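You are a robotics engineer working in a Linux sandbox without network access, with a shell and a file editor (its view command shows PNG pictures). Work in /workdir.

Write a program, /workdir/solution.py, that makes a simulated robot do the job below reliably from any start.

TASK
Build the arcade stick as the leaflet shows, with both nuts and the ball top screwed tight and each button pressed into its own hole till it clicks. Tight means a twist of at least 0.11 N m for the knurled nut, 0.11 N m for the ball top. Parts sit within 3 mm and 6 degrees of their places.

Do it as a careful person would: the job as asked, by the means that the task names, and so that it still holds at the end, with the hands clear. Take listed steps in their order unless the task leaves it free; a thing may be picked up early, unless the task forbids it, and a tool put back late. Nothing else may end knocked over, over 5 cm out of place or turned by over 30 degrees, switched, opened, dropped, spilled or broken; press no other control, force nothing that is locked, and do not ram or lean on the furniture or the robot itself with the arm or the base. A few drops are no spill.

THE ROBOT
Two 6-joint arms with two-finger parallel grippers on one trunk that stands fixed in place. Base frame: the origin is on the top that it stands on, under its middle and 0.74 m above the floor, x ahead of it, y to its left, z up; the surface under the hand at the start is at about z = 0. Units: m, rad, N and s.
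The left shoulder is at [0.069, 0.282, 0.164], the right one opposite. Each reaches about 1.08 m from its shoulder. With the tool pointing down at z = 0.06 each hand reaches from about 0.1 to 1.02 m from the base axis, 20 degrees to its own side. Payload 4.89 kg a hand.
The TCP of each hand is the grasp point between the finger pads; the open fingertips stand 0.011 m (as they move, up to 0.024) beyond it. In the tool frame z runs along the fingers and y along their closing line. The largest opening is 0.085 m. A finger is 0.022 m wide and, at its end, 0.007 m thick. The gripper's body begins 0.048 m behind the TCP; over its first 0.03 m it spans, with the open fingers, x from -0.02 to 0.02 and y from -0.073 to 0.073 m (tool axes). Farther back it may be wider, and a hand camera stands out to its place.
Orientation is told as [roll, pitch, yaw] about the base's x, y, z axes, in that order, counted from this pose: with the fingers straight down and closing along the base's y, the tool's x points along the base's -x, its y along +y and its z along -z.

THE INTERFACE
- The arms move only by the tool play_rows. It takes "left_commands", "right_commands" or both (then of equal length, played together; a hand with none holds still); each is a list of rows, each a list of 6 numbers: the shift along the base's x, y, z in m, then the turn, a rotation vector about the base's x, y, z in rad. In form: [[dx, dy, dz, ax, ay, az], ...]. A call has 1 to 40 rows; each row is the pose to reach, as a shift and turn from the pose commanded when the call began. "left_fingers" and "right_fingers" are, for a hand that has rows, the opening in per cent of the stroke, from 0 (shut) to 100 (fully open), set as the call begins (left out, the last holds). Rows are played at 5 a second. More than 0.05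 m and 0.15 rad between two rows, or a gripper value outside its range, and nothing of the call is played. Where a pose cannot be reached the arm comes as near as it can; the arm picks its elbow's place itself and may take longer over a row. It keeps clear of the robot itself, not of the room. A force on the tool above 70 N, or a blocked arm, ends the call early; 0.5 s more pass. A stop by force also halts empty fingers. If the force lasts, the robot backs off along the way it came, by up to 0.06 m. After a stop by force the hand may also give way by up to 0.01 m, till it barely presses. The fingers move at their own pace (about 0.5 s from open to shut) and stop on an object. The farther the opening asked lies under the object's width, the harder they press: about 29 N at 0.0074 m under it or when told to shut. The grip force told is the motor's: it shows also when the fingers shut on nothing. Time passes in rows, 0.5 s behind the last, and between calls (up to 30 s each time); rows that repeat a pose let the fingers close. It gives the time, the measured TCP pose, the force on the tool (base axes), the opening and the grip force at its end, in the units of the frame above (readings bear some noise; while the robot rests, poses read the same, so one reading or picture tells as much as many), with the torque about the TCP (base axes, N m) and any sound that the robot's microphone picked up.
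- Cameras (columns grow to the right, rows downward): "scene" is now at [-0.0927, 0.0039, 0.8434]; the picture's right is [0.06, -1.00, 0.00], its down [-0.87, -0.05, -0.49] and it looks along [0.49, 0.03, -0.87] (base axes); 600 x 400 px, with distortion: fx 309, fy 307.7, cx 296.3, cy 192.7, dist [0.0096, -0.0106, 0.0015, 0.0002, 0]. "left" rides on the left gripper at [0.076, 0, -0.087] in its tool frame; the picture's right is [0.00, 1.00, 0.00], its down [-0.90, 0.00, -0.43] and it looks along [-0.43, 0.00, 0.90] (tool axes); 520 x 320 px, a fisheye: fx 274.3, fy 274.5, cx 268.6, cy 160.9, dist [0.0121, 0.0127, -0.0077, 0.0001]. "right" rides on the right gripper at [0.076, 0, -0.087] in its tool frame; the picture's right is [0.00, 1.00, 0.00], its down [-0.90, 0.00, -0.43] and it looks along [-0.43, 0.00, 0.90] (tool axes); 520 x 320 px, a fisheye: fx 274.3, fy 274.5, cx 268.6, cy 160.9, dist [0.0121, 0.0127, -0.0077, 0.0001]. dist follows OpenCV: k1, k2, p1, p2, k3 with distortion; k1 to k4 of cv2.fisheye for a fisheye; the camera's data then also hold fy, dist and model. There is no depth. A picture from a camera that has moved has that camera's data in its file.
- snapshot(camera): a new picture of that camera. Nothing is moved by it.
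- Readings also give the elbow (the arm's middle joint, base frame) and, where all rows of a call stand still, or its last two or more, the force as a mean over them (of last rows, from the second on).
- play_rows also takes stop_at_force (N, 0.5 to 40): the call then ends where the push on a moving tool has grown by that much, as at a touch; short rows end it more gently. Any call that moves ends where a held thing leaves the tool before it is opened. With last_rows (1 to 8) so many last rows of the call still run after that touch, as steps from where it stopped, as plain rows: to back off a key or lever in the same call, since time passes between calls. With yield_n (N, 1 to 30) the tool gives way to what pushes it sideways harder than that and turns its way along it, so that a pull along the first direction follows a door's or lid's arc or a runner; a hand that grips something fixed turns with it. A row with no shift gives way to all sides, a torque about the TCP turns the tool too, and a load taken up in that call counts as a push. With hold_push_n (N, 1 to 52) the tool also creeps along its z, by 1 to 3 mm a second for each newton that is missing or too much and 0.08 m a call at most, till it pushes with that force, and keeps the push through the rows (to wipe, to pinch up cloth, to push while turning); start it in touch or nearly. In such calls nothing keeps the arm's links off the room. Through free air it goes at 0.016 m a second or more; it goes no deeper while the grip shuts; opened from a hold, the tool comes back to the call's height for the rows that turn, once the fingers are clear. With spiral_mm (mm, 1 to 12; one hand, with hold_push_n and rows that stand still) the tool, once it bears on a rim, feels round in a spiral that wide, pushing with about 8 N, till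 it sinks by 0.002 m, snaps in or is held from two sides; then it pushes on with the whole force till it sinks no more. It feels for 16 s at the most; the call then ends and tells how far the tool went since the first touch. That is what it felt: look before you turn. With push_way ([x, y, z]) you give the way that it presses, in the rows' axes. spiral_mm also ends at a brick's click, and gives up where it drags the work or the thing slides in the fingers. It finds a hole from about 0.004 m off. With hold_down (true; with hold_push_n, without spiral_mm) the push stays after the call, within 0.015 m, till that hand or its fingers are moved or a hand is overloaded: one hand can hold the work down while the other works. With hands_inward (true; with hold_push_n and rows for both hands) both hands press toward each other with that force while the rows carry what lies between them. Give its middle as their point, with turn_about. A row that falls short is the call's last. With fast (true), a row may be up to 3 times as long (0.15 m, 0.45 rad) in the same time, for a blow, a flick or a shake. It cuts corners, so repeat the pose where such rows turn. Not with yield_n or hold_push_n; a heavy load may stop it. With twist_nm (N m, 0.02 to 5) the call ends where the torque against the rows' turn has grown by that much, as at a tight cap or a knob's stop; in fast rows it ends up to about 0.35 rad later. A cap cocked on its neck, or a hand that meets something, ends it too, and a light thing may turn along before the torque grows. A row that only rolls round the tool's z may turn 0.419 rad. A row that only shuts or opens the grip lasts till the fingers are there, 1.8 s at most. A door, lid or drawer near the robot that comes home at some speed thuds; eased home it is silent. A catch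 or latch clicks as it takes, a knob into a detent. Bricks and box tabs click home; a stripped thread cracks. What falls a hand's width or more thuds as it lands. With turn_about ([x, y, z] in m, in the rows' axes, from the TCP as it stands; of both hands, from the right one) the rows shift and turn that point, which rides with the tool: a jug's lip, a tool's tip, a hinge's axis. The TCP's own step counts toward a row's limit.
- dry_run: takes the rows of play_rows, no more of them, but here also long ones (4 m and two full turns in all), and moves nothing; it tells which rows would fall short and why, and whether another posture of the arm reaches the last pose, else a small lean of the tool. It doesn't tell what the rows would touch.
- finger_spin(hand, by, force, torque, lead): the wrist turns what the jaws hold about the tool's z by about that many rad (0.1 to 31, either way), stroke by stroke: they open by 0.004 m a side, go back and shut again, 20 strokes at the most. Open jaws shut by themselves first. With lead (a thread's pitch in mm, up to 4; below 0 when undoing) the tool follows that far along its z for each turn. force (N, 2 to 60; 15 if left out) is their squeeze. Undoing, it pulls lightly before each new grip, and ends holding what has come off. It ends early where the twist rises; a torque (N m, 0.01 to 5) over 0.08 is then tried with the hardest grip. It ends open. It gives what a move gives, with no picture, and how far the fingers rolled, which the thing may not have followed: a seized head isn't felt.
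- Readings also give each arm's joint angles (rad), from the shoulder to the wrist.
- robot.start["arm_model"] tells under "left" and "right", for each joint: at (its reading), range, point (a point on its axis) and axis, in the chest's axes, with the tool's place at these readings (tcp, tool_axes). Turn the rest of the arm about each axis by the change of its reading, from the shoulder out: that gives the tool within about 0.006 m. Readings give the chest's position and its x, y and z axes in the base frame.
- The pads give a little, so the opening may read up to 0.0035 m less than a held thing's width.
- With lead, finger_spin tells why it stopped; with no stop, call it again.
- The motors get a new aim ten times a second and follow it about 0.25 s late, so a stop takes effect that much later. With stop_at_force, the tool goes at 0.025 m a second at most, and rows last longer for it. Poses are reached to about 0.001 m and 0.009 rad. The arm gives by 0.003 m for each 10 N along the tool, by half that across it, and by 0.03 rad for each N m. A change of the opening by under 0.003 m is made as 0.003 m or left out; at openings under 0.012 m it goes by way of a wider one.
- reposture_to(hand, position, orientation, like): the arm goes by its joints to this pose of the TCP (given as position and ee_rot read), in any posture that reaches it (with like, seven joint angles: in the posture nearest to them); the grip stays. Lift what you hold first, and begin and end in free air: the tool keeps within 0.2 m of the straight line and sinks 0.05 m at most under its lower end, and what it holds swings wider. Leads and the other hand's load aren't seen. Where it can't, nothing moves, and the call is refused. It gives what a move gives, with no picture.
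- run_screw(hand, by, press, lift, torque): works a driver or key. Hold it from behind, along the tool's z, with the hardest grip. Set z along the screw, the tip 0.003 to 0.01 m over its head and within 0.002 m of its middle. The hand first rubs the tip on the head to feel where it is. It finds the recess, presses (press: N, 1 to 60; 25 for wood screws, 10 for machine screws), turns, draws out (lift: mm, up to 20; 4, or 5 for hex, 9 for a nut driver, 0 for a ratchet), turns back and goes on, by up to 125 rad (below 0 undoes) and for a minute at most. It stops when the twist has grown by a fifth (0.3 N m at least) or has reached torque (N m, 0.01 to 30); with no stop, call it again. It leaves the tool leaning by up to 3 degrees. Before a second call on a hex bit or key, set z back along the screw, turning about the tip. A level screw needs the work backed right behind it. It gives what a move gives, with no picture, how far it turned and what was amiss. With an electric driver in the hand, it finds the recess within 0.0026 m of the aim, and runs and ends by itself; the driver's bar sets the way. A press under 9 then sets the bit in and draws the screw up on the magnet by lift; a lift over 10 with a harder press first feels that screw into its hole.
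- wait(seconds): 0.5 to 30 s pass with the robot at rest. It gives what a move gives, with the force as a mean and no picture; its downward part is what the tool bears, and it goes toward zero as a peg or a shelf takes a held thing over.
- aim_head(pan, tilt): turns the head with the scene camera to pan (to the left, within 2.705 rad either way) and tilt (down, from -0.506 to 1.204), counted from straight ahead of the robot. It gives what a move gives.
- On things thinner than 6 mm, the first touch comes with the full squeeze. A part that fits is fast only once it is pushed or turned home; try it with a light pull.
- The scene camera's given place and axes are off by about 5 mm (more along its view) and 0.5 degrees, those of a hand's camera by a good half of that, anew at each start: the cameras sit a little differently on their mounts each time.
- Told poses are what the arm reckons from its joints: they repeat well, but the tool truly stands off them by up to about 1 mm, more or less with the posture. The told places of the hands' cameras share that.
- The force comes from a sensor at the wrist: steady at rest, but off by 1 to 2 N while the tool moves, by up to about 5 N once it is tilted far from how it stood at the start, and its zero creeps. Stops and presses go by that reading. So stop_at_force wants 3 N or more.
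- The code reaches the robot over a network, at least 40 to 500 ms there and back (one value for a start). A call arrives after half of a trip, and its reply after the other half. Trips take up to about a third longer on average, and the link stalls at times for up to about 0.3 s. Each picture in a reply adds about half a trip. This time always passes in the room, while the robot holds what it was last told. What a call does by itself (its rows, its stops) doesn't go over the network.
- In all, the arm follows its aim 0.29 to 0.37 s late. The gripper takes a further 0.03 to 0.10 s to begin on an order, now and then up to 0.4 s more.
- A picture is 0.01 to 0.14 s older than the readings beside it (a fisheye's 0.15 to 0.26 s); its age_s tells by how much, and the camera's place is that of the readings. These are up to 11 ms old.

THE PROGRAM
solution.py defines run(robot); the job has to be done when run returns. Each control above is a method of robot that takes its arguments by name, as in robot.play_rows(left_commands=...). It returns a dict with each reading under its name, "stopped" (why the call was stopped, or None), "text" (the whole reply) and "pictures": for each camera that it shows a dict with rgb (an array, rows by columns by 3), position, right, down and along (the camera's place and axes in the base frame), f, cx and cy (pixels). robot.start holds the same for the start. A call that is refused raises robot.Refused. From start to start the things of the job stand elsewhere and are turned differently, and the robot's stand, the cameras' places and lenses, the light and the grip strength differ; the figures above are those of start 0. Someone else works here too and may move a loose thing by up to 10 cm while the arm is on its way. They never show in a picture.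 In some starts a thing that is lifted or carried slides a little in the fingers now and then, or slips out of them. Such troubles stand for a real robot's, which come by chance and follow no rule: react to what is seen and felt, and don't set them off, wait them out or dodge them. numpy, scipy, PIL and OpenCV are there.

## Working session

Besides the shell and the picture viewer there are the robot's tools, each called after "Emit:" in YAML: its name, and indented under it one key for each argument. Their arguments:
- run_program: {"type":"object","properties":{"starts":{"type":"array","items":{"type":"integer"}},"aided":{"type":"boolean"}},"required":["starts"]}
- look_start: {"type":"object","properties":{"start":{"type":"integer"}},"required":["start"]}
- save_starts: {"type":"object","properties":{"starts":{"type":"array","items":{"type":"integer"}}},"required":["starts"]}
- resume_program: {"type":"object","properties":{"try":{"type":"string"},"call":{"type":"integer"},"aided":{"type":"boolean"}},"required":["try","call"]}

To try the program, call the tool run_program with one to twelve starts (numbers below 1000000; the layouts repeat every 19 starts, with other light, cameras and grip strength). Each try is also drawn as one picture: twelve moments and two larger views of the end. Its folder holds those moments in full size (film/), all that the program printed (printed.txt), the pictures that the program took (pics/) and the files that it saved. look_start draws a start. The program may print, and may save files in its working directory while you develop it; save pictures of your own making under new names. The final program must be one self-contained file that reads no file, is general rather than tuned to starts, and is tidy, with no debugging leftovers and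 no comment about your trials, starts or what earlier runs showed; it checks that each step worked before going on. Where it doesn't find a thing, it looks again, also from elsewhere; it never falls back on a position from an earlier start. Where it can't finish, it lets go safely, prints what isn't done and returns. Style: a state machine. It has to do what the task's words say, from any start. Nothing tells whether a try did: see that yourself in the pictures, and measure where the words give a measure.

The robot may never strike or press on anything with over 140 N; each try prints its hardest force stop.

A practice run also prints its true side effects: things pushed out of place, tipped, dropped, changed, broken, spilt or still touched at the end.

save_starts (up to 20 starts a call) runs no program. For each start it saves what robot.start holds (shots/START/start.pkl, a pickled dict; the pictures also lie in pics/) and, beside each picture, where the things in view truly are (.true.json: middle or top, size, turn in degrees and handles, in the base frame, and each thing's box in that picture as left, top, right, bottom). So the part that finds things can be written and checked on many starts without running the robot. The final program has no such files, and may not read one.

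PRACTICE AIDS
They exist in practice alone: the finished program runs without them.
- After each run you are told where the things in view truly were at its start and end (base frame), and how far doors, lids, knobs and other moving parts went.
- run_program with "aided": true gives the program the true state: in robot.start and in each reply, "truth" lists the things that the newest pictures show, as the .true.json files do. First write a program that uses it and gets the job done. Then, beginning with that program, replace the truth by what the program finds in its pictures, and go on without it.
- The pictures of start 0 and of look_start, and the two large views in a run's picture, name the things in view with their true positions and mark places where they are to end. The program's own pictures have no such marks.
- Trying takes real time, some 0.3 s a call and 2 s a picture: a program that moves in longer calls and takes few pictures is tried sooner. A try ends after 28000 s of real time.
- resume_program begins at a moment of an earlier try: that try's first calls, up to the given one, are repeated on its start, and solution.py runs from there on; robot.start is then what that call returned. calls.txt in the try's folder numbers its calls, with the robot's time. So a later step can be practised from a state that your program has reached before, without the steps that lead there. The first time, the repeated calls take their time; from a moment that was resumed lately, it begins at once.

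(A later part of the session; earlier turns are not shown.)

```bash
cd /workdir; cat dev/s4_arm.py dev/s5_plan.py
```

```text
# ---------------------------------------------------------------- an arm

UPPER_ARM, FOREARM, WRIST_OFFSET, WRIST_LINK, HAND_LENGTH = 0.425, 0.392, 0.134, 0.100, 0.242
ROLL_LIMIT = 2.9
HAND_SPHERES = np.array([(0, 0, 130, 55), (-80, 0, 95, 40), (0, 45, 55, 35), (0, -45, 55, 35),
                         (0, 40, 0, 22), (0, -40, 0, 22), (0, 0, -10, 22)]) * MM


class Arm:
    """One arm, with the pose that it was last told, its camera's measured mounting, and the `bias` by which
    its readings differ from the place that is given for its camera."""

    def __init__(self, job, hand):
        self.job, self.hand, self.side = job, hand, SIDE[hand]
        self.shoulder = np.array(job.reply["chest position"]) + job.reply["arm_model"][hand]["point"][0]
        self.mount, self.bias, self.held, self.bumps = None, np.zeros(3), None, []
        self.sync()

    def read(self, name):
        return np.array(self.job.reply[f"{self.hand}_{name}"], float)

    @property
    def position(self):
        return self.read("position") + self.bias

    @property
    def attitude(self):
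        return Rotation.from_euler("xyz", self.read("ee_rot")).as_matrix()

    @property
    def width(self):
        return float(self.read("width"))

    def sync(self, share=1.0):
        """Moves the reckoned commanded pose toward the measured one."""
        if share == 1.0:
            self.aim, self.aim_attitude = self.position, self.attitude
        else:
            self.aim = self.aim + share * (self.position - self.aim)
            self.aim_attitude = turn(share * turn_vector(self.attitude @ self.aim_attitude.T)) @ self.aim_attitude

    # -- kinematics

    def wrist_frame(self, position, back):
        """The wrist's middle, the arm's plane and the axis from which the hand's roll is counted."""
        wrist = position + HAND_LENGTH * back
        out = (wrist - self.shoulder)[:2]
        pan = math.atan2(out[1], out[0]) + self.side * math.asin(min(1.0, WRIST_OFFSET / np.linalg.norm(out)))
        return wrist, pan, unit(np.cross(heading(pan + math.pi / 2), back))

    def roll(self, position, attitude):
        zero = self.wrist_frame(position, attitude[:, 2])[2]
        return math.atan2(np.cross(zero, attitude[:, 0]) @ attitude[:, 2], zero @ attitude[:, 0])

    def rolled(self, position, back, roll):
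        ahead = turn(back * roll) @ self.wrist_frame(position, back)[2]
        return np.stack([ahead, np.cross(back, ahead), back], 1)

    def links(self, position, attitude):
        """Points along the forearm and the wrist, or None where the arm cannot take the pose."""
        wrist, pan, zero = self.wrist_frame(position, attitude[:, 2])
        across = heading(pan + math.pi / 2)
        knuckle = wrist - WRIST_LINK * zero
        reach, rise = (knuckle - self.shoulder) @ heading(pan), knuckle[2] - self.shoulder[2]
        span = math.hypot(reach, rise)
        if (not 0.14 < span < 0.80 or abs(attitude[:, 2] @ across) > 0.93
                or apart(wrist, self.shoulder) < 0.235):
            return None
        bend = math.acos((UPPER_ARM ** 2 + span ** 2 - FOREARM ** 2) / (2 * UPPER_ARM * span))
        lift = math.atan2(rise, reach) + bend
        elbow = self.shoulder + UPPER_ARM * (math.cos(lift) * heading(pan) + math.sin(lift) * UP)
        end = knuckle + self.side * WRIST_OFFSET * across
        flange = wrist - 0.06 * attitude[:, 2]
        return np.vstack([np.linspace(elbow, end, 5), (end + knuckle) / 2, knuckle, wrist, flange])

    def spheres(self, position, attitude):
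        """The middles and the radii of spheres that roughly fill the arm and the hand."""
        links = self.links(position, attitude)
        links = np.empty((0, 3)) if links is None else links
        return (np.vstack([links, position + HAND_SPHERES[:, :3] @ attitude.T]),
                np.r_[np.full(len(links), LINK_RADIUS), HAND_SPHERES[:, 3]])

    def line(self, position, attitude, step=0.04, start=None):
        """Poses along a straight line; the hand rolls the way that keeps its wrist in range."""
        first, first_attitude = start or (self.aim, self.aim_attitude)
        rolls = self.roll(first, first_attitude), self.roll(position, attitude)
        count = max(1, math.ceil(np.linalg.norm(position - first) / step))
        if np.linalg.norm(turn_vector(attitude @ first_attitude.T)) < 0.03 and abs(rolls[1] - rolls[0]) < 2.0:
            return [(first + (position - first) * k / count, attitude) for k in range(1, count + 1)]
        while True:
            poses = [(first, first_attitude)]
            for share in np.arange(1, count + 1) / count:
                place = first + (position - first) * share
                back = unit(first_attitude[:, 2] * (1 - share) + attitude[:, 2] * share)
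                poses.append((place, self.rolled(place, back, rolls[0] * (1 - share) + rolls[1] * share)))
            most = max(np.linalg.norm(turn_vector(b[1] @ a[1].T)) for a, b in zip(poses, poses[1:]))
            if most < 0.14 or count > 120:
                return poses[1:]
            count = max(count + 1, math.ceil(count * most / 0.135))

    # -- moves

    def rows(self, poses):
        """The poses as shifts and turns from the commanded one, the turns growing on past a half turn."""
        rows, last = [], np.zeros(3)
        for position, attitude in poses:
            twist = turn_vector(attitude @ self.aim_attitude.T)
            last = min(twist, twist - 2 * math.pi * unit(twist), key=lambda v: np.linalg.norm(v - last))
            rows.append([float(v) for v in (*(position - self.aim), *last)])
        return rows

    def can(self, poses, onward=()):
        poses = poses[::-1][::math.ceil(len(poses) / 14)][::-1] + list(onward)
        try:
            reply = self.job.robot.dry_run(**{f"{self.hand}_commands": self.rows(poses)})
        except self.job.robot.Refused:
            return False
        return "fall short" not in reply["text"]

    def play(self, poses, opening=None, **options):
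        if opening is not None:
            options[f"{self.hand}_fingers"] = float(np.clip(100 * opening / STROKE, 0, 100))
        self.job.call("play_rows", **{f"{self.hand}_commands": self.rows(poses)}, **options)
        self.aim, self.aim_attitude = poses[-1]

    def follow(self, poses, opening=None, rest=1):
        """Moves through free air, and checks that the hand arrives."""
        start, poses = (self.aim, self.aim_attitude), poses + poses[-1:] * rest
        size = math.ceil(len(poses) / math.ceil(len(poses) / 22))
        for first in range(0, len(poses), size):
            self.play(poses[first:first + size], opening)
            stopped, miss = self.job.reply["stopped"], self.miss((self.aim, self.aim_attitude))
            if stopped or miss > 5:
                self.sync()
                if stopped and "held thing" not in stopped:
                    self.back_off([start] + poses[:first + size])
                raise Trouble(f"the {self.hand} arm stopped short ({stopped})")
        self.sync(1.0 if miss > 1 else 0.3)

    def miss(self, pose):
        """How far the hand is from the pose, in units of its usual precision."""
        return max(np.linalg.norm(self.position - pose[0]) / MM,
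                   np.linalg.norm(turn_vector(self.attitude @ pose[1].T)) / 0.008)

    def back_off(self, poses):
        """Notes where the wrist met something, and goes back a little along the way."""
        self.bumps.append(self.position + HAND_LENGTH * self.attitude[:, 2])
        earlier = poses[:1 + int(np.argmin([self.miss(pose) for pose in poses]))]
        self.play(self.line(*next((pose for pose in earlier[::-1] if self.miss(pose) > 40), poses[0]), 0.02))
        self.sync()

    def has_lost_hold(self):
        return self.held is not None and (self.width < 0.6 * self.held.kind.width or self.read("grip_force") < 3)

    def move(self, position=None, attitude=None, opening=None, step=0.04, rest=1):
        position = self.aim if position is None else np.asarray(position, float)
        attitude = self.aim_attitude if attitude is None else attitude
        self.follow(self.line(position, attitude, step), opening, rest)

    def settle(self, position, attitude):
        """Goes to a near pose, and makes up for what is missing there."""
        self.move(position, attitude, step=0.02, rest=2)
        for _ in range(2):
            if apart(self.position, position) > 0.3 * MM:
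                self.sync()
                self.move(position, attitude)

    def touch(self, position, force, step=2 * MM, gentle=0.0):
        """Goes straight toward the position, the last `gentle` m slowly; tells whether it ended at a touch."""
        near = (position + gentle * unit(self.aim - position), self.aim_attitude)
        poses = self.line(*near, step) + self.line(position, self.aim_attitude, 1.3 * MM, near)
        for first in range(0, len(poses), 40):
            self.play(poses[first:first + 40], stop_at_force=force)
            if self.job.reply["stopped"]:
                self.sync()
                if self.has_lost_hold():
                    raise Trouble(f"the {self.held.kind.name} left the fingers")
                return True
        if np.linalg.norm(self.position - position) > 4 * MM:
            self.sync()
            raise Trouble(f"the {self.hand} arm stopped short")
        return False

    def reach_in(self, position):
        """Goes straight to a position among other things, where it should touch none of them."""
        if self.touch(position, 8, 4 * MM, gentle=0.010):
            self.bumps.append(position + HAND_LENGTH * self.aim_attitude[:, 2])
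            raise Trouble(f"something is in the {self.hand} hand's way")

    def pinch(self, position, width):
        """Feels for the floor about the position, and closes the fingertips along it onto a thin part."""
        self.reach_in(position + 0.006 * UP)
        if not self.touch(position - 0.004 * UP, 3, 1.3 * MM):
            raise Trouble("the floor is not where it was seen")
        self.move(self.aim + (tip_depth(width) - tip_depth(self.width)) * self.aim_attitude[:, 2], rest=2)
        for squeeze in (0.0, 3.4 * MM):
            self.set_fingers(width - squeeze)

    def feel_around(self):
        """Lets a part that bears on a rim feel its way in."""
        self.play([(self.aim, self.aim_attitude)] * 5, hold_push_n=5, spiral_mm=2)
        self.sync()

    def set_fingers(self, opening):
        self.play([(self.aim, self.aim_attitude)] * 4, opening)

    # -- what the hand holds and sees

    def to_base(self, seen):
        return seen._replace(middle=self.position + self.attitude @ seen.middle, axes=self.attitude @ seen.axes)

    def to_hand(self, seen):
        return seen._replace(middle=(seen.middle - self.position) @ self.attitude, axes=self.attitude.T @ seen.axes)

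    def points(self, opening=None):
        """Points on the hand and on what it holds, in its own axes."""
        return np.vstack([hand_points(opening or self.width), *(blocks_of(self.held) if self.held else [])])

    def look(self, past_load=True):
        self.job.call("snapshot", camera=self.hand)
        return self.view(past_load)

    def load_seen(self):
        """The held part, in the hand's axes, as the last picture shows it."""
        held, moves = self.to_base(self.held), freedom((5, 0, 0), axes=self.attitude)
        return self.to_hand(fit(held.kind, [self.view(False)], held.middle, held.axes, moves, (14, 8, 4, 2, 2)))

    def view(self, past_load=True):
        """The last picture, without the fingers and, if so asked, without what they hold."""
        view = View(self.job.pictures[self.hand], self.mount)
        for side in (1, -1):
            view.mask(self.position + finger_points(self.width, side) @ self.attitude.T)
        if self.held and past_load:
            view.mask(blocks_of(self.to_base(self.held))[0])
        return view


# ---------------------------------------------------------------- planning

Pose = namedtuple("Pose", "cost position attitude opening")

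# How far the hand may lean over the bench with its camera on the upper side, and on the lower one.
LEAN_UP, LEAN_DOWN = math.radians(62), math.radians(40)
# The leans (degrees) that are tried for a grasp, and for pinching the washer off the floor.
GRASP_TILTS, FLAT_TILTS = (0, 17, 30, 40, 50, 60, -17, -30, -40), (17, 45, -17)
APPROACH = 0.06


def is_square(held):
    """Whether a part lies along the hand's axis, in the middle of the pads."""
    return held.axes[2, 2] > 0.997 and abs(held.middle[0]) < 2 * MM


def is_endwise(held):
    """Whether a toppled part is held by its two ends."""
    return held.kind is not BALL and abs(held.axes[1, 2]) > 0.7


def on_pedestal(seen):
    return seen.kind is WASHER and seen.axes[2, 2] > 0.96 and abs(seen.middle[2] - WASHER.foot - TRAY.pedestal[2]) < MM


def lies_flat(seen):
    """Whether this is the washer, lying where the fingertips cannot get down beside it."""
    return seen.kind is WASHER and seen.axes[2, 2] > 0.96 and not on_pedestal(seen)


def crowding(reliefs, points):
    """A cost for the nearness of these points to the relief, given as widened more and more."""
    depths = [(height_at(relief, points) - points[..., 2]).max() for relief in reliefs]
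    return 8.0 * (depths[0] > 0) + 300 * max(depths[0], 0) + 1.0 * (depths[1] > 0) + 0.3 * (depths[2] > 0)


def swept(position, attitude, opening):
    """The hand's points on its way to the pose along its own axis."""
    backs = np.array([0.0, 0.008, 0.02, 0.04, APPROACH])[:, None, None] * UP
    return position + (hand_points(opening) + backs) @ attitude.T


def rightings(held):
    """Leans of the hand that stand the held part more or less upright. Each has a cost for what tilt is left
    and for how far the part would fall, and the TCP's height over the floor at the touch."""
    axis = held.axes[:, 2] if held.axes[2, 2] > -0.99 else unit(np.array([-0.1, 0.0, -1.0]))
    twist = turn_vector(upright_axes(axis).T)
    full, hand = np.linalg.norm(twist), hand_points(held.kind.width)
    limit = LEAN_DOWN + (LEAN_UP - LEAN_DOWN) * max(0.0, unit(twist)[1])
    leans = {min(full, limit + more) for more in (0.03, -0.15, -0.4)} if not is_endwise(held) else set()
    for lean in sorted(leans | {0.0}):
        attitude = turn(unit(twist) * lean)
        part, lowest = (blocks_of(held)[0] @ attitude[2]).min(), (hand @ attitude[2]).min()
        cost = 6.0 * (full - lean) + 400 * max(0.0, part - lowest - 2 * MM)
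        yield cost, attitude, -min(part + 3 * MM, lowest - 0.7 * MM)


class Planner:
    """Chooses grasps, places to set a part down, and ways between them."""

    def __init__(self, room, arms):
        self.room, self.arms = room, arms

    def reliefs(self, without=None):
        relief = self.room.relief(without)
        return [widened(relief, margin * MM) for margin in (2, 4, 8)]

    def home(self, arm):
        """Where the hand waits: beside the case, with the arm well clear of the room."""
        def place(x, y):
            return at_height(self.room.tray.middle + [x, y * arm.side, 0.0], 0.24)

        def cost(offset):
            near = [self.room.overreach(arm.links(place(*offset) + shift, np.eye(3)))
                    for shift in (np.zeros(3), *circle(0.015, 0.0, 4))]
            return near[0], -offset[1], sum(near)

        return place(*min(itertools.product((0.05, 0.09, 0.01), (0.29, 0.25, 0.21)), key=cost))

    def intrusion(self, arm, position, attitude):
        """How far the arm in this pose comes too near the room, the other arm or where it once met something."""
        other = self.arms[arm is self.arms[0]]
        mine, theirs = arm.spheres(position, attitude), other.spheres(other.aim, other.aim_attitude)
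        gaps = np.linalg.norm(mine[0][:, None] - theirs[0], axis=-1) - mine[1][:, None] - theirs[1]
        wrist = position + HAND_LENGTH * attitude[:, 2]
        return max(self.room.overreach(arm.links(position, attitude)), 0.015 - gaps.min(),
                   *(0.025 - np.linalg.norm(wrist - bump) for bump in arm.bumps))

    def allows(self, arm, position, attitude, approach=0.0):
        return all(abs(arm.roll(place, attitude)) < ROLL_LIMIT and self.intrusion(arm, place, attitude) == 0
                   for place in [position, position + approach * attitude[:, 2]][:1 + bool(approach)])

    def route(self, arm, position, attitude, opening=None, onward=None):
        """The lowest clear way to the pose from which the hand can go `onward`, or None."""
        relief, points = widened(self.room.relief(), 0.008), arm.points(opening)
        start, refusals = (arm.aim, arm.aim_attitude), 0
        allowed = self.intrusion(arm, *start) + 0.005

        def is_clear(pose):
            hand = pose[0] + points @ pose[1].T
            return (height_at(relief, hand) < hand[:, 2] - 0.008).all()

        for hub, height in itertools.product((False, True), (0.0, 0.10, 0.125, 0.15, 0.18, 0.24)):
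            stops = [(at_height(arm.aim, max(height, arm.aim[2])), arm.aim_attitude)]
            stops += [(at_height(self.home(arm), max(height, 0.15)), np.eye(3))] * hub
            stops += [(at_height(position, max(height, position[2])), attitude), (position, attitude)]
            legs = [arm.line(*stop, start=last) for last, stop in zip([start] + stops, stops)]
            poses = [pose for leg in legs for pose in leg + leg[-1:] * (len(leg) > 1)]
            if (refusals > hub or not all(is_clear(pose) for leg in legs[1:] for pose in leg)
                    or any(self.intrusion(arm, *pose) > allowed for pose in poses)):
                continue
            if arm.can(poses, [] if onward is None else arm.line(onward, attitude, start=stops[-1])):
                return poses
            refusals = hub + 1
        return None

    def best(self, arm, poses):
        """The cheapest pose that the arm can come up to along the hand's axis, with the way to its approach."""
        poses, failed = list(poses), 0
        relief = widened(self.room.relief(), 0.008)
        costs = np.array([pose.cost for pose in poses])
        wrists = np.array([pose.position + HAND_LENGTH * pose.attitude[:, 2] for pose in poses])
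        while failed < 16 and np.isfinite(costs).any():
            index = costs.argmin()
            pose, costs[index] = poses[index], np.inf
            if not self.allows(arm, pose.position, pose.attitude, APPROACH):
                continue
            for approach in (APPROACH, 0.09, 0.12):
                before = pose.position + approach * pose.attitude[:, 2]
                hand = before + arm.points(pose.opening) @ pose.attitude.T
                if (height_at(relief, hand) < hand[:, 2] - 0.008).all():
                    way = self.route(arm, before, pose.attitude, pose.opening, pose.position)
                    if way:
                        return pose, way
                    break
            costs += 0.8 * (np.linalg.norm(wrists - wrists[index], axis=1) < 0.03)
            failed += 1
        arm.bumps.clear()
        raise Trouble(f"no way for the {arm.hand} arm")

    def effort(self, arm, position, attitude):
        roll = arm.roll(position, attitude)
        return 0.08 * abs(roll) + 0.05 * abs(roll - arm.roll(arm.aim, arm.aim_attitude))

    def grasps(self, arm, seen, shun=None):
        """Ways to take the part: straight down if it stands, else leaning toward its top so as to right it;
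        a toppled one that is hemmed in can be fetched by its ends."""
        kind, axis = seen.kind, seen.axes[:, 2]
        reliefs, lean = self.reliefs(seen), angle_between(axis, UP)
        floor = max(seen.middle[2] - kind.rest(axis), PANEL_Z * self.room.over_case(seen.middle))
        floor -= 0.004 * on_pedestal(seen)
        toward = math.atan2(axis[1], axis[0])
        if kind is LEVER and lean <= 0.3:
            yaws = math.atan2(*seen.axes[1::-1, 0]) + np.array([0.5, -0.5]) * math.pi
        elif 0.3 < lean < 2.9 and kind is not BALL:
            yaws = toward + np.arange(0, 4, 1 if 1.2 < lean < 1.9 and kind is not LEVER else 2) * math.pi / 2
        else:
            yaws = toward + np.radians(np.arange(0, 360, 10))
        reach = kind.reach if lean < 0.1 else min(kind.reach, 0.5 * kind.radius, 0.5 * kind.width)
        tilts = FLAT_TILTS if lies_flat(seen) else (0,) if on_pedestal(seen) else GRASP_TILTS
        for yaw, tilt in itertools.product(yaws, np.radians(tilts)):
            attitude = leaning(yaw, tilt)
            ahead, back = attitude[:, 0], attitude[:, 2]
            endwise = is_endwise(seen._replace(axes=attitude.T @ seen.axes))
            target = seen.middle if endwise else seen.middle + kind.level * axis
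            width = 2 * kind.foot + 3 * MM if endwise else kind.width
            if kind is LEVER and back @ axis < 0 or not self.allows(arm, target + 0.02 * back, attitude):
                continue
            effort = self.effort(arm, target, attitude) + 0.5 * abs(tilt)
            effort += 0.0 if shun is None else 4.0 * abs(attitude[:, 1] @ shun)
            lowest = floor + (0.4 if kind is WASHER else 1.5) * MM + 0.011 * abs(ahead[2])
            slides = [-10.5 * np.sign(tilt)] if lies_flat(seen) else [0] if kind is BALL else [0, 4, -4, 7, -7]
            for slide in np.array(slides) * MM:
                depth = min(reach, (target[2] + slide * ahead[2] - lowest) / back[2])
                position = target + slide * ahead + (tip_depth(width) - depth) * back
                held = seen._replace(middle=(seen.middle - position) @ attitude, axes=attitude.T @ seen.axes)
                cost = effort + 120 * abs(slide) + 1500 * max(0.0, min(reach, 3 * MM) - depth)
                cost += 2.0 * (tilt != 0 or not is_square(held)) + min(way[0] for way in rightings(held))
                shut = position + hand_points(width) @ attitude.T
                for gap, dearer in ((0.010, 0.0), (0.005, 0.4)) if depth > 0 else ():
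                    points = np.vstack([shut, *swept(position, attitude, width + gap)])
                    yield Pose(cost + dearer + crowding(reliefs, points), position, attitude, width + gap)

    def free_spots(self, arm, count=8):
        """Points on the tray's floor, open to the hand from straight above, and how far each is from everything."""
        level = np.abs(self.room.relief() - TRAY.floor) < MM
        room = cv2.distanceTransform(level.astype(np.uint8), cv2.DIST_L2, 5) * CELL
        room *= arm.side * (CELLS[..., 1] - self.room.tray.middle[1]) > -0.03
        spots = []
        while len(spots) < count and room.any():
            cell = np.unravel_index(room.argmax(), room.shape)
            if all(self.allows(arm, CELLS[cell] + shift, np.eye(3)) for shift in (0.03 * UP, *circle(0.008, 0.12, 4))):
                spots.append((CELLS[cell] + TRAY.floor * UP, float(room[cell])))
                room *= np.linalg.norm(CELLS - CELLS[cell], axis=-1) > 0.03
            room *= np.linalg.norm(CELLS - CELLS[cell], axis=-1) > 0.01
        return spots

    def set_downs(self, arm, used):
        """Ways to set the held part on a free spot, as nearly upright as may be; spots often `used` count less."""
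        held, reliefs = arm.held, self.reliefs()
        opening = max(held.kind.width, arm.width - 0.002) + 0.008
        for (spot, room), (cost, lean, height) in itertools.product(self.free_spots(arm), rightings(held)):
            cost += 60 * max(0.0, held.kind.radius + 0.03 - room) + 10 * (room < held.kind.radius + 0.004)
            cost += 0.7 * max(0, sum(apart(spot, old) < 0.02 for old in used) - 1)
            for yaw in np.radians(np.arange(0, 360, 15)):
                attitude = yawed(yaw) @ lean
                position = at_height(spot - attitude @ held.middle, spot[2] + height)
                load = position + (blocks_of(held)[0] @ attitude.T + 0.006 * UP)
                points = np.vstack([*swept(position, attitude, opening), load])
                yield Pose(cost + self.effort(arm, position, attitude) + crowding(reliefs, points),
                           position, attitude, opening)
```

```bash
cd /workdir; sed -n 1,330p dev/s6_job.py
```

```text
# ---------------------------------------------------------------- the job

# Heights are those of the part's foot over the panel, in mm: where it meets the top of what it goes on or
# in, how low it must get in the fingers and how low it may, and where it ends. `push` is the force (N) at
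# which lowering ends, `lead` the pitch (mm) of its thread. A step without a spot goes on the lever's shaft.
Step = namedtuple("Step", "kind hole spot entry inside lowest seat push lead")
STEPS = ([Step(LEVER, None, WELL, 0, -27.5, -33, -29.5, 4, 0)]
         + [Step(NUT, None, WELL + [0, reach], 9, 8.3, 5, 2.5, 4, 0.7) for reach in (-STUD_REACH, STUD_REACH)]
         + [Step(COVER, None, None, 44, 27, 0, 2.5, 7, 0), Step(WASHER, None, None, 44, 27, 3, 2.5, 5, 0),
            Step(BALL, None, None, 44, 42.6, 38, 35, 4, 1.0)]
         + [Step(BUTTONS[name], name, hole(name), 0, -3, -6.5, -20, 8, 0)
            for name in ("red", "yellow", "green", "start", "orange", "blue", "white")])
# The twist (N m) asked for, the least that will do where the pads slip, and how far (rad) a thread turns.
TIGHT, LEAST_TIGHT, THREAD_TURN = 0.18, 0.14, (31.0, 46.0)
BUTTON_TOP, MOST_PUSH = 0.008, 55.0
MOST_TROUBLES, MOST_REGRIPS, MOST_TIME = 14, 10, 9000.0

# Views of the case (yaw, height, tilt), and of the bench from the tray's middle (x, y to the side, yaw, tilt).
CASE_VIEWS = ((0.0, 0.14, 0.4), (1.0, 0.13, 0.0), (-0.6, 0.11, 0.0), (-2.2, 0.13, 0.0),
              (0.4, 0.17, 0.25), (-1.4, 0.16, 0.0), (2.0, 0.16, 0.0), (0.0, 0.16, 0.0))
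BENCH_VIEWS = ((0.12, 0.14, 0, 0.2), (0.12, 0.34, 0, 0.1), (-0.02, 0.36, 0, 0.35), (-0.06, 0.33, 0, 0.8),
               (-0.06, 0.14, 0, 0.35))
OTHER_VIEWS = ((-0.05, 0.0, 0, 0.6), (0.12, 0.0, 0, 0.2), (0.20, 0.33, 0, -0.2), (0.12, 0.36, -1.57, 0.5),
               (-0.05, 0.36, -1.2, 0.6), (-0.13, 0.20, -0.9, 0.8), (0.0, 0.22, -1.57, 0.3), (-0.10, 0.42, -0.5, 0.9),
               (0.08, 0.08, 2.4, 0.0), (0.02, 0.15, 1.57, 0.3))
# Where one hand shows the ball to the other, from the tray's middle, and how clearly its hole must show.
MEETING, CLEAR_HOLE = np.array([0.02, 0.0, 0.26]), 0.2


class Progress:
    """What has been tried and reached in the present step."""

    def __init__(self):
        self.troubles = 0
        self.target = self.last_place = self.lookouts = self.shun = None
        self.refuted, self.vain_grasps, self.set_downs, self.ball_axis = [], [], [], UP
        self.plumb = self.hole_seen = self.placed = self.fast = False
        self.turned = 0.0

    def is_phantom(self, seen):
        """Whether more than one grasp has found nothing there."""
        return sum(apart(seen.middle, place) < 0.01 for place in self.vain_grasps) > 1

    def is_screwed_home(self):
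        """Whether the part got tight after as many turns as its thread has."""
        return self.fast and THREAD_TURN[0] < self.turned < THREAD_TURN[1]


class Job:
    """The state machine. Each state does one thing, checks it, and returns the next state."""

    def __init__(self, robot):
        self.robot, self.reply, self.pictures = robot, dict(robot.start), dict(robot.start["pictures"])
        self.arms = [Arm(self, hand) for hand in HANDS]
        self.arm, self.room, self.planner = self.arms[0], None, None
        self.steps, self.shaft, self.progress = list(STEPS), WELL, Progress()

    def call(self, name, **arguments):
        try:
            reply = getattr(self.robot, name)(**arguments)
        except self.robot.Refused as refusal:
            raise Trouble(f"{name} was refused: {refusal}") from None
        self.reply = {**self.reply, "stopped": None, **reply}
        self.pictures.update(reply.get("pictures") or {})

    def run(self):
        state = self.orient
        while state:
            state = self.advance(state)

    def advance(self, state):
        try:
            return state()
        except (Trouble, ValueError) as trouble:
            print(f"{state.__name__}: {trouble}")
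            self.progress.troubles += 1
            hopeless = self.progress.troubles >= MOST_TROUBLES or self.reply["time"] > MOST_TIME
            return self.finish if hopeless else self.recover

    # -- helpers

    @property
    def step(self):
        return self.steps[0]

    @property
    def wanted(self):
        return [step.kind for step in self.steps]

    @property
    def spot(self):
        return self.shaft if self.step.spot is None else self.step.spot

    def over_spot(self, height):
        """The middle of the step's part when its foot is this many mm over the panel."""
        return self.room.on_case([*self.spot, height * MM + self.step.kind.foot])

    def other(self, arm):
        return self.arms[arm is self.arms[0]]

    def nearer(self, point):
        return self.arms[bool(point[1] < self.room.tray.middle[1])]

    def try_go(self, arm, position, attitude, opening=None):
        way = self.planner.allows(arm, position, attitude) and self.planner.route(arm, position, attitude, opening)
        if way:
            arm.follow(way, opening)
        return bool(way)

    def go(self, arm, position, attitude, opening=None, rises=1):
        """Goes to the pose or, with `rises`, to the first clear one of so many over it."""
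        if not any(self.try_go(arm, position + 0.015 * rise * UP, attitude, opening) for rise in range(rises)):
            raise Trouble(f"no way for the {arm.hand} arm")

    def park(self, arm):
        """Takes the hand to where it waits; from a place too tight to plan in, it first feels its way out."""
        home = self.planner.home(arm)
        if arm.miss((home, np.eye(3))) > 10 and not self.try_go(arm, home, np.eye(3)):
            arm.touch(at_height(arm.aim, max(arm.aim[2], home[2])), 12, 5 * MM)
            arm.touch(arm.aim + at_height(home - arm.aim, 0.0).clip(-0.08, 0.08), 12, 5 * MM)
            self.go(arm, home, np.eye(3))

    def use(self, arm):
        self.park(self.other(arm))
        self.arm = arm

    def scan(self):
        view = self.arm.look()
        self.room.notice(view, self.wanted)
        return view

    def scan_from(self, x, y, yaw, tilt):
        arm = self.arm
        position = at_height(self.room.tray.middle + [x, y * arm.side, 0.0], 0.2)
        return self.scan() if self.try_go(arm, position, leaning(yaw * arm.side, tilt), STROKE) else None

    def locate_case(self, view):
        """Measures the case anew, for it slides when worked on; tells whether the view shows enough of it."""
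        room = self.room
        outline = panel_outline(room.filled, not room.fitted)
        pose, edges = fit_panel(view, room.case, outline)
        if len(edges[0]) < 45:
            score, pose = search_panel(view, room.filled, not room.fitted, room.case, (0.26, 0.26))
            pose, edges = fit_panel(view, pose, outline)
            if score < 0.6 or len(edges[0]) < 60:
                return False
        room.case = pose
        return True

    def case_views(self):
        """Views of the whole panel, one after the other, with the case measured in each."""
        arm, shown = self.arm, False
        for height, attitude in itertools.product((0.15, 0.19), self.attitudes_across()):
            position = at_height(self.room.case, height) + 0.03 * attitude[:, 0]
            if self.try_go(arm, position, attitude, None if arm.held else STROKE):
                view = arm.look()
                if self.locate_case(view):
                    shown = True
                    yield view
        if not shown:
            raise Trouble("the case is not in sight")

    def attitudes_across(self):
        """The hand's two attitudes in which the fingers close along the case's length, the easier one first."""
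        position = at_height(self.room.case, 0.1)
        return sorted((yawed(self.room.case[3] + side * math.pi / 2) for side in (1, -1)),
                      key=lambda attitude: self.planner.effort(self.arm, position, attitude))

    def working_attitude(self):
        """The hand's attitude over the step's place: for a button, one that clears what is on the case, and
        for the washer in hand, one that holds it level."""
        arm, step, position = self.arm, self.step, at_height(self.over_spot(0), 0.088)
        reliefs = self.planner.reliefs()
        lean = upright_axes(arm.held.axes[:, 2] if arm.held and step.kind is WASHER else UP).T
        attitudes = [yawed(k * math.pi / 12) for k in range(24)] if step.hole else self.attitudes_across()

        def cost(attitude):
            near = crowding(reliefs, swept(position, attitude, step.kind.width + 0.01)) if step.hole else 0.0
            barred = not self.planner.allows(arm, position, attitude)
            return near + self.planner.effort(arm, position, attitude) + 20 * barred

        return min((attitude @ lean for attitude in attitudes), key=cost)

    def let_go(self, opening):
        self.arm.held = None
        self.arm.set_fingers(opening)

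    # -- states: getting to know the bench

    def orient(self):
        """Finds the tray and the case with the head's camera."""
        view = View(self.pictures["scene"])
        tray = search_tray(view)
        score, case = search_panel(view, (), True, tray.middle, (0.3, 0.45))
        if tray.score < 0.45 or score < 0.7:
            turn_aside = self.progress.troubles % 3 - 1
            for arm in self.arms:
                arm.move([0.48, (0.28 + 0.03 * turn_aside) * arm.side, 0.34], np.eye(3))
            self.call("aim_head", pan=0.15 * turn_aside, tilt=1.05)
            self.call("snapshot", camera="scene")
            raise Trouble("the tray and the case are not both in sight")
        self.room = Room(tray, case, [arm.shoulder for arm in self.arms])
        self.planner = Planner(self.room, self.arms)
        return self.calibrate

    def calibrate(self):
        """Measures how a hand's camera is mounted, on the case's holes and on the fingers."""
        arm = next(arm for arm in self.arms[::-1] if arm.mount is None)
        self.use(arm)
        self.park(arm)
        pictures, edges, biases, pose = [], [], [], self.room.case
        for yaw, height, tilt in CASE_VIEWS:
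            position = at_height(pose, height) + (0.01 + 0.05 * tilt) * heading(yaw * arm.side)
            if len(pictures) < 4 and self.try_go(arm, position, leaning(yaw * arm.side, tilt), STROKE):
                view = arm.look()
                biases.append(view.eye - arm.attitude @ CAMERA_AT - arm.position)
                rough = search_panel(view, (), True, pose, (0.17, 0.17) if pictures else (0.26, 0.26))[1]
                rough, seen = fit_panel(view, rough, panel_outline((), True), free_height=True)
                if len(seen[0]) > 60:
                    pose, pictures, edges, attitude = rough, pictures + [view.picture], edges + [seen], arm.attitude
        if len(pictures) < 3:
            raise Trouble("the case is not in sight")
        pose, mount, miss = fit_mount(pictures, edges, pose)
        if miss > 0.4:
            raise Trouble(f"the {arm.hand} camera's views of the case disagree")
        tray, shift = self.room.tray, at_height(pose - self.room.case, 0.0).clip(-0.035, 0.035)
        self.room.set_tray(tray._replace(middle=tray.middle + shift))
        self.room.case, arm.mount = pose, centred_mount(pictures, mount, attitude)
        arm.bias = at_height(np.mean(biases, axis=0), 0.0).clip(-2 * MM, 2 * MM)
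        arm.sync()
        return self.survey

    def survey(self):
        """Looks over the arm's half of the bench."""
        views = [view for view in (self.scan_from(*place) for place in BENCH_VIEWS) if view]
        tray = self.room.tray
        if views:
            self.room.set_tray(fit(TRAY, views, tray.middle, tray.axes, freedom((8, 8, 0), (0, 0, 1)), (9, 6, 4, 2)))
        return self.calibrate if self.other(self.arm).mount is None else self.find

    # -- states: getting a part in hand

    def find(self):
        """Follows the best lead to the step's part, and measures the part from near by."""
        kind, progress = self.step.kind, self.progress
        lead = next(filter(self.is_promising, self.room.leads(kind)), None)
        if lead is None:
            return self.search
        progress.refuted.append(lead.middle)
        if progress.last_place is None:
            progress.last_place = lead.middle
        seen = self.examine(lead)
        self.room.forget(lead.middle, kind)
        if seen is None or progress.is_phantom(seen):
            return self.find
        self.room.forget(seen.middle)
        self.room.loose.append(seen)
        progress.target, progress.last_place, progress.lookouts, progress.refuted = seen, seen.middle, None, []
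        in_place = np.linalg.norm(seen.middle - self.over_spot(self.step.seat)) < 3 * MM and seen.axes[2, 2] > 0.9
        return self.judge if in_place else self.pick

    def is_promising(self, lead):
        """Whether a lead is new and good enough; weak ones wait till the whole bench has been searched."""
        progress = self.progress
        likely = lead.axes[2, 2] > 0.9 or lead.kind is self.room.mislaid or COLOURS[lead.kind.colour][1]
        least = 0.35 if progress.lookouts == [] else 0.45 if likely else 0.6
        return (lead.score >= least and not progress.is_phantom(lead)
                and all(apart(lead.middle, old) > 0.01 for old in progress.refuted))

    def examine(self, lead):
        """The part as three near views show it, or None if the lead was false."""
        kind, views = lead.kind, []
        standing = lead if kind is LEVER else lead._replace(axes=np.eye(3))
        for arm in (self.nearer(lead.middle), self.other(self.nearer(lead.middle))):
            self.use(arm)
            try:
                grasp, way = self.planner.best(arm, self.planner.grasps(arm, standing, self.progress.shun))
                break
            except Trouble:
                continue
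        else:
            return None
        self.room.forget(lead.middle, kind)
        poses = [(way[-1][0] + grasp.attitude @ offset, grasp.attitude)
                 for offset in ((0.025, 0.05, 0.01), (0.025, -0.05, 0.01), (0.05, 0, 0.02), (0, 0, 0.05))]
        poses.insert(2, (at_height(lead.middle + [0.06, -0.09 * arm.side, 0.0], 0.13), np.eye(3)))
        for pose in poses:
            if len(views) < 2 and self.try_go(arm, *pose, grasp.opening):
                views.append(self.scan())
        self.go(arm, way[-1][0], grasp.attitude, grasp.opening, rises=3)
        views.append(self.scan())
        fresh = [seen for seen in self.room.leads(kind) if apart(seen.middle, lead.middle) < 0.025]
        least = 0.38 if self.progress.troubles < 4 else 0.3
        found = (self.room.identify(start, views, self.wanted, least) for start in fresh[:1] + [lead])
        seen = next(filter(None, found), None)
        if seen and kind is BALL:
            way_in, clear = max((ball_hole(view, seen.middle) for view in views), key=lambda found: found[1])
            seen = seen._replace(axes=upright_axes(-way_in if clear > CLEAR_HOLE else self.progress.ball_axis))
        return seen

    def search(self):
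        """Looks from one more place: first about where the part was last, then all over the bench."""
        progress = self.progress
        if progress.lookouts is None:
            last = self.planner.home(self.arm) if progress.last_place is None else progress.last_place
            arm, (x, y, _) = self.nearer(last), last - self.room.tray.middle
            progress.lookouts = [(arm, x + ahead, abs(y) + aside, 0.0, tilt) for ahead, aside, tilt in
                                 ((0.04, 0, 0.1), (-0.03, 0.06, 0.35), (0.10, -0.06, 0.0))]
            progress.lookouts += [(each, *place) for each in (arm, self.other(arm))
                                  for place in BENCH_VIEWS + OTHER_VIEWS]
        if not progress.lookouts:
            progress.lookouts, progress.refuted, progress.vain_grasps = None, [], []
            self.room.mislaid = self.step.kind
            progress.troubles += 3
            raise Trouble(f"the {self.step.kind.name} is nowhere to be seen")
        arm, *place = progress.lookouts.pop(0)
        self.use(arm)
        self.scan_from(*place)
        return self.find

    def pick(self):
        """Takes the part, and checks that it is between the pads and comes up freely."""
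        arm, progress, seen = self.arm, self.progress, self.progress.target
        grasp, way = self.planner.best(arm, self.planner.grasps(arm, seen, progress.shun))
        arm.follow(way, grasp.opening)
        if lies_flat(seen):
            arm.pinch(grasp.position, seen.kind.width)
        else:
```

```bash
cd /workdir; sed -n 331,620p dev/s6_job.py
```

```text
            arm.reach_in(grasp.position)
            arm.set_fingers(0.0)
        if abs(arm.width - seen.kind.width) > 2.5 * MM and (seen.axes[2, 2] > 0.9 or arm.width < 0.6 * seen.kind.width):
            progress.vain_grasps += [seen.middle] * (2 if seen.score < 0.5 else 1)
            raise Trouble(f"the fingers closed to {arm.width / MM:.1f} mm on the {seen.kind.name}")
        held = arm.to_hand(seen)
        arm.held, progress.fast = held._replace(middle=held.middle * [1, 0, 1]), False
        progress.plumb = grasp.attitude[2, 2] > 0.999 and abs(arm.width - seen.kind.width) < 2.2 * MM
        self.room.forget(seen.middle)
        if arm.touch(arm.aim + 0.008 * UP, 9, 4 * MM):
            self.let_go(grasp.opening)
            progress.vain_grasps += [seen.middle] * 2
            raise Trouble(f"what was taken for the {seen.kind.name} is stuck")
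        arm.move(arm.aim + 0.042 * UP, step=0.02)
        if seen.kind is BALL:
            return self.inspect
        return self.carry if seen.kind is WASHER or progress.plumb and is_square(arm.held) else self.set_down

    def inspect(self):
        """Shows the ball's underside to the other hand's camera, to see where its hole is."""
        arm, viewer, progress = self.arm, self.other(self.arm), self.progress
        side, meeting, found = arm.side * math.pi / 2, self.room.tray.middle + MEETING, []
        for attitude in (leaning(side, 1.1), leaning(-side, -0.35)):
            self.go(arm, meeting - attitude @ arm.held.middle, attitude)
            if not found:
                facing = leaning(side, -1.0)
                self.go(viewer, meeting + [0, -0.19 * arm.side, 0.01] - facing @ CAMERA_AT, facing, STROKE)
            for view in (viewer.look(), arm.look(past_load=False)):
                ball = fit(BALL, [view], arm.to_base(arm.held).middle, np.eye(3), freedom((4, 4, 4)), (12, 7, 4, 2, 2))
                way_in, clear = ball_hole(view, ball.middle, arm.attitude[:, 1])
                found.append((clear * (ball.score > 0.35), len(found), -way_in @ arm.attitude))
            if max(found)[0] > CLEAR_HOLE:
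                break
        viewer.move(viewer.aim + [0, -0.06 * arm.side, 0.03])
        self.park(viewer)
        clear, _, axis = max(found)
        progress.hole_seen = clear > CLEAR_HOLE
        arm.held = arm.held._replace(axes=upright_axes(axis if progress.hole_seen else UP))
        return self.carry if progress.hole_seen and progress.plumb and is_square(arm.held) else self.set_down

    def set_down(self):
        """Stands the part on a free spot, to take it again squarely; the washer is too thin for that."""
        arm, progress, kind = self.arm, self.progress, self.arm.held.kind
        for _ in range(3):
            pose, way = self.planner.best(arm, self.planner.set_downs(arm, progress.set_downs))
            arm.follow(way)
            points = swept(pose.position, pose.attitude, pose.opening)
            expected = crowding(self.planner.reliefs(), points)
            self.scan()
            if crowding(self.planner.reliefs(), points) < expected + 4:
                break
        arm.reach_in(pose.position + 0.02 * pose.attitude[:, 2])
        arm.touch(pose.position, 3)
        left = arm.to_base(arm.held)
        self.let_go(pose.opening)
        arm.move(pose.position + APPROACH * pose.attitude[:, 2], step=0.02)
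        if kind is BALL:
            progress.ball_axis = left.axes[:, 2] if left.axes[2, 2] < 0.9 else UP
            progress.shun = None if progress.hole_seen else pose.attitude[:, 1]
        self.room.loose.append(left._replace(score=0.9))
        progress.last_place = left.middle
        progress.set_downs.append(left.middle)
        if len(progress.set_downs) > MOST_REGRIPS:
            raise Trouble(f"the {kind.name} will not stand")
        return self.find

    # -- states: putting it in its place

    def carry(self):
        """Brings the part over its place; measures that place, and whether the part has slid in the fingers."""
        arm, step, before = self.arm, self.step, self.over_spot(0)
        attitude = self.working_attitude()
        position = self.over_spot(step.entry + 20) - attitude @ arm.held.middle
        self.go(arm, position + attitude[:, 0] * (0.03 if step.hole else 0.0), attitude, rises=7)
        if not self.locate_case(arm.look()):
            next(self.case_views())
            self.go(arm, position, attitude, rises=7)
            arm.look()
        if apart(before, self.over_spot(0)) > 5 * MM:
            return self.carry
        seen = arm.load_seen()
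        if seen.score > 0.35 and apart(seen.middle, arm.held.middle) > 2.5 * MM:
            print(f"carry: the {step.kind.name} has slid in the fingers")
            if step.kind is not WASHER:
                return self.set_down
            arm.held = seen
        return self.insert

    def insert(self):
        """Lowers the part onto or into its place, and checks by the depth that it went in."""
        arm, step, held = self.arm, self.step, self.arm.held
        attitude = arm.aim_attitude
        if step.kind is LEVER:
            yaw = math.atan2(*(attitude @ held.axes)[1::-1, 0])
            attitude = yawed(wrap(self.room.case[3] - yaw, math.pi)) @ attitude
        level = self.over_spot(0) - attitude @ held.middle
        lowest, inside = level[2] + step.lowest * MM, level[2] + step.inside * MM
        arm.move(at_height(level, arm.aim[2]), attitude, rest=0)
        arm.settle(level + (step.entry + 8) * MM * UP, attitude)
        self.progress.placed, self.progress.fast, self.progress.turned = True, False, 0.0
        touched = arm.touch(at_height(level, lowest), step.push)
        if inside < arm.position[2] < level[2] + max(step.entry + 3, 12) * MM:
            arm.feel_around()
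            inside += MM
            if not step.lead and lowest + 3 * MM < arm.position[2] < inside:
                arm.touch(at_height(arm.aim, lowest), step.push)
        height = arm.position[2]
        beside = not touched or height < lowest or apart(arm.position, level) > 3.5 * MM
        if height > inside or step.lead and beside:
            arm.move(at_height(arm.aim, level[2] + (step.entry + 20) * MM), step=0.01)
            raise Trouble(f"the {step.kind.name} stopped at {(height - level[2]) / MM:.1f} mm")
        self.progress.fast = touched and not step.lead and abs(height - level[2] - step.seat * MM) < 2 * MM
        return self.screw if step.lead else self.release

    def screw(self):
        """Turns the part on till it is tight."""
        arm, step, progress = self.arm, self.step, self.progress
        arm.held, height = None, arm.position[2]
        for _ in range(4):
            twist = TIGHT if progress.turned < THREAD_TURN[1] - 4 else LEAST_TIGHT
            self.call("finger_spin", hand=arm.hand, by=31, lead=step.lead, torque=twist)
            arm.sync()
            rolled, text = float(self.reply["fingers rolled"]), self.reply["text"]
            progress.turned += rolled
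            progress.fast = "rose to the torque" in text
            if progress.fast:
                arm.move(arm.aim + 0.04 * UP, step=0.02)
                return self.verify
            if "nothing" in text or progress.turned > 1.5 * THREAD_TURN[1]:
                break
            height -= min(rolled, THREAD_TURN[1] - progress.turned + rolled) * step.lead * MM / (2 * math.pi)
            if arm.position[2] < height - MM:
                arm.move(at_height(arm.aim, height))
        raise Trouble(f"the {step.kind.name} does not get tight")

    def release(self):
        arm = self.arm
        self.let_go(self.step.kind.width + 0.008)
        arm.move(arm.aim + (0.015 if self.step.hole else 0.05) * UP, step=0.02)
        return self.press if self.step.hole else self.slide_down if self.step.kind is WASHER else self.verify

    def slide_down(self):
        """Strokes down both sides of the cover, in case the washer has caught on it."""
        arm, opening = self.arm, COVER.width + 0.009
        bottom = self.room.on_case([*self.spot, 0.007 + tip_depth(opening)])
        self.go(arm, bottom + 0.055 * UP, self.working_attitude(), opening, rises=3)
        arm.settle(bottom + 0.055 * UP, arm.aim_attitude)
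        arm.touch(bottom, 8, 4 * MM)
        arm.move(bottom + 0.055 * UP, step=0.02)
        return self.verify

    def press(self):
        """Presses the button with the shut fingertips, harder and harder, till it clicks."""
        arm, name = self.arm, self.step.kind.name
        top = self.room.on_case([*self.spot, BUTTON_TOP + tip_depth(0.0)])
        arm.move(opening=0.0, rest=3)
        arm.settle(at_height(top, arm.aim[2]), arm.aim_attitude)
        free = arm.read("contact_force")
        if not arm.touch(top - 0.003 * UP, 3) or arm.position[2] > top[2] + 0.005:
            return self.missing
        while True:
            clicked = "snap" in self.reply["text"] or "click" in self.reply["text"]
            push = arm.read("contact_force") - free
            if clicked or push[2] > MOST_PUSH or self.reply["stopped"] and push[2] > 30 or arm.aim[2] < top[2] - 0.03:
                break
            arm.play([(arm.aim + at_height(push * 0.1 * MM, -2.5 * MM), arm.aim_attitude)])
        proud = arm.position[2] - top[2]
        arm.follow(arm.line(at_height(arm.aim, top[2] + 0.03), arm.aim_attitude, 0.01))
        self.progress.fast = abs(proud) < 2 * MM and (clicked or push[2] > MOST_PUSH and proud < 0.8 * MM)
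        if not self.progress.fast:
            raise Trouble(f"the {name} did not click home ({proud / MM:.1f} mm proud)")
        return self.verify

    def verify(self):
        """Looks, if need be from several sides, whether the part is at its place. For a plain part that
        the pictures do not show well, it will do that it was felt to come down on its seat."""
        step, kind, progress = self.step, self.step.kind, self.progress
        for view in self.case_views():
            if step.hole and (progress.fast or kind.colour == "black" or is_filled(view, self.over_spot(-6))):
                return self.judge
            if not step.hole:
                most = 0.0 if kind is LEVER else (step.entry - step.seat) * MM
                progress.target = self.room.on_spot(view, kind, self.over_spot(step.seat), most)
                if progress.target or progress.is_screwed_home():
                    return self.judge
        return self.next_step if progress.fast and not step.lead else self.missing

    def judge(self):
        """Decides what is still to be done to a part that is at its place."""
        step, progress = self.step, self.progress
        progress.placed = True
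        if step.hole:
            return self.next_step if progress.fast else self.reach_button
        if progress.is_screwed_home():
            return self.next_step
        down = progress.target.middle[2] < self.over_spot(step.seat + (6.0 if step.kind is COVER else 2.5))[2]
        if step.lead:
            return self.next_step if down and progress.fast else self.regrip
        return self.next_step if down else self.pick

    def next_step(self):
        """Books the step as done."""
        step, room = self.step, self.room
        if step.kind is LEVER and self.progress.target:
            self.shaft = localised(room.case, self.progress.target.middle)
        room.fitted.append((step.kind, np.array([*self.spot, step.seat * MM + step.kind.foot])))
        room.filled |= {step.hole} - {None}
        room.loose = [seen for seen in room.loose if not room.over_case(seen.middle)]
        self.steps.pop(0)
        room.mislaid, self.progress = room.mislaid if room.mislaid in self.wanted else None, Progress()
        return self.find if self.steps else self.finish

    # -- states: trouble and the end

    def missing(self):
        """Turns to looking for a part that is not in its place, on the case too."""
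        self.progress.placed = self.progress.fast = False
        self.progress.last_place, self.progress.lookouts, self.room.mislaid = self.over_spot(0), None, self.step.kind
        raise Trouble(f"the {self.step.kind.name} is not in its place")

    def reach_button(self):
        """Comes over a button that lies loose in its hole."""
        self.go(self.arm, self.room.on_case([*self.spot, 0.065]), self.working_attitude(), 0.0, rises=5)
        return self.press

    def regrip(self):
        """Comes down around a threaded part that is on but not home; one that jammed is undone first."""
        arm, step, kind, progress = self.arm, self.step, self.step.kind, self.progress
        tips = progress.target.middle[2] + kind.level - kind.reach
        position = at_height(self.over_spot(0), tips + tip_depth(kind.width))
        self.go(arm, position + 0.04 * UP, self.working_attitude(), kind.width + 0.012, rises=4)
        arm.reach_in(position)
        if not progress.fast:
            return self.screw
        self.call("finger_spin", hand=arm.hand, by=-min(31.0, progress.turned + 2 * math.pi), lead=-step.lead, force=30)
        progress.fast, progress.turned = False, 0.0
        raise Trouble(f"the {kind.name} had jammed on its thread")

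    def recover(self):
        """Gets the hand clear, and takes the work up again where that makes sense."""
        if self.room is None:
            return self.orient
        arm, progress = self.arm, self.progress
        for each in self.arms:
            each.sync()
        lost = arm.has_lost_hold()
        if lost:
            progress.last_place, progress.lookouts, self.room.mislaid = arm.position, None, arm.held.kind
            progress.placed, arm.held = apart(arm.position, self.over_spot(0)) < 0.04, None
        if not arm.held and arm.read("grip_force") > 5 and arm.width > 2 * MM:
            arm.set_fingers(arm.width + 0.008)
        if arm.aim[2] < 0.13:
            arm.touch(arm.aim + 0.04 * arm.aim_attitude[:, 2], 12, 5 * MM)
        if progress.troubles % 5 == 4:
            self.park(arm)
        if any(each.mount is None for each in self.arms):
            return self.calibrate
        if arm.held:
            progress.placed = False
            self.park(self.other(arm))
            return self.carry if arm.held.kind is WASHER else self.set_down
        if progress.placed:
            return self.slide_down if self.step.kind is WASHER else self.verify
        return self.search if lost else self.find

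    def put_away(self):
        if self.arm.held:
            self.set_down()

    def finish(self):
        """Puts down what is still held, takes the hands clear, and says what is left to do."""
        actions = [self.recover, self.put_away] * bool(self.steps)
        actions += [functools.partial(self.park, arm) for arm in (self.arm, self.other(self.arm))]
        for action in actions if self.room else ():
            try:
                action()
            except (Trouble, ValueError) as trouble:
                print(f"finish: {trouble}")
        left = ", ".join(kind.name for kind in self.wanted)
        print(f"Not done: {left}" if left else "The arcade stick is built.")


def run(robot):
    Job(robot).run()
```

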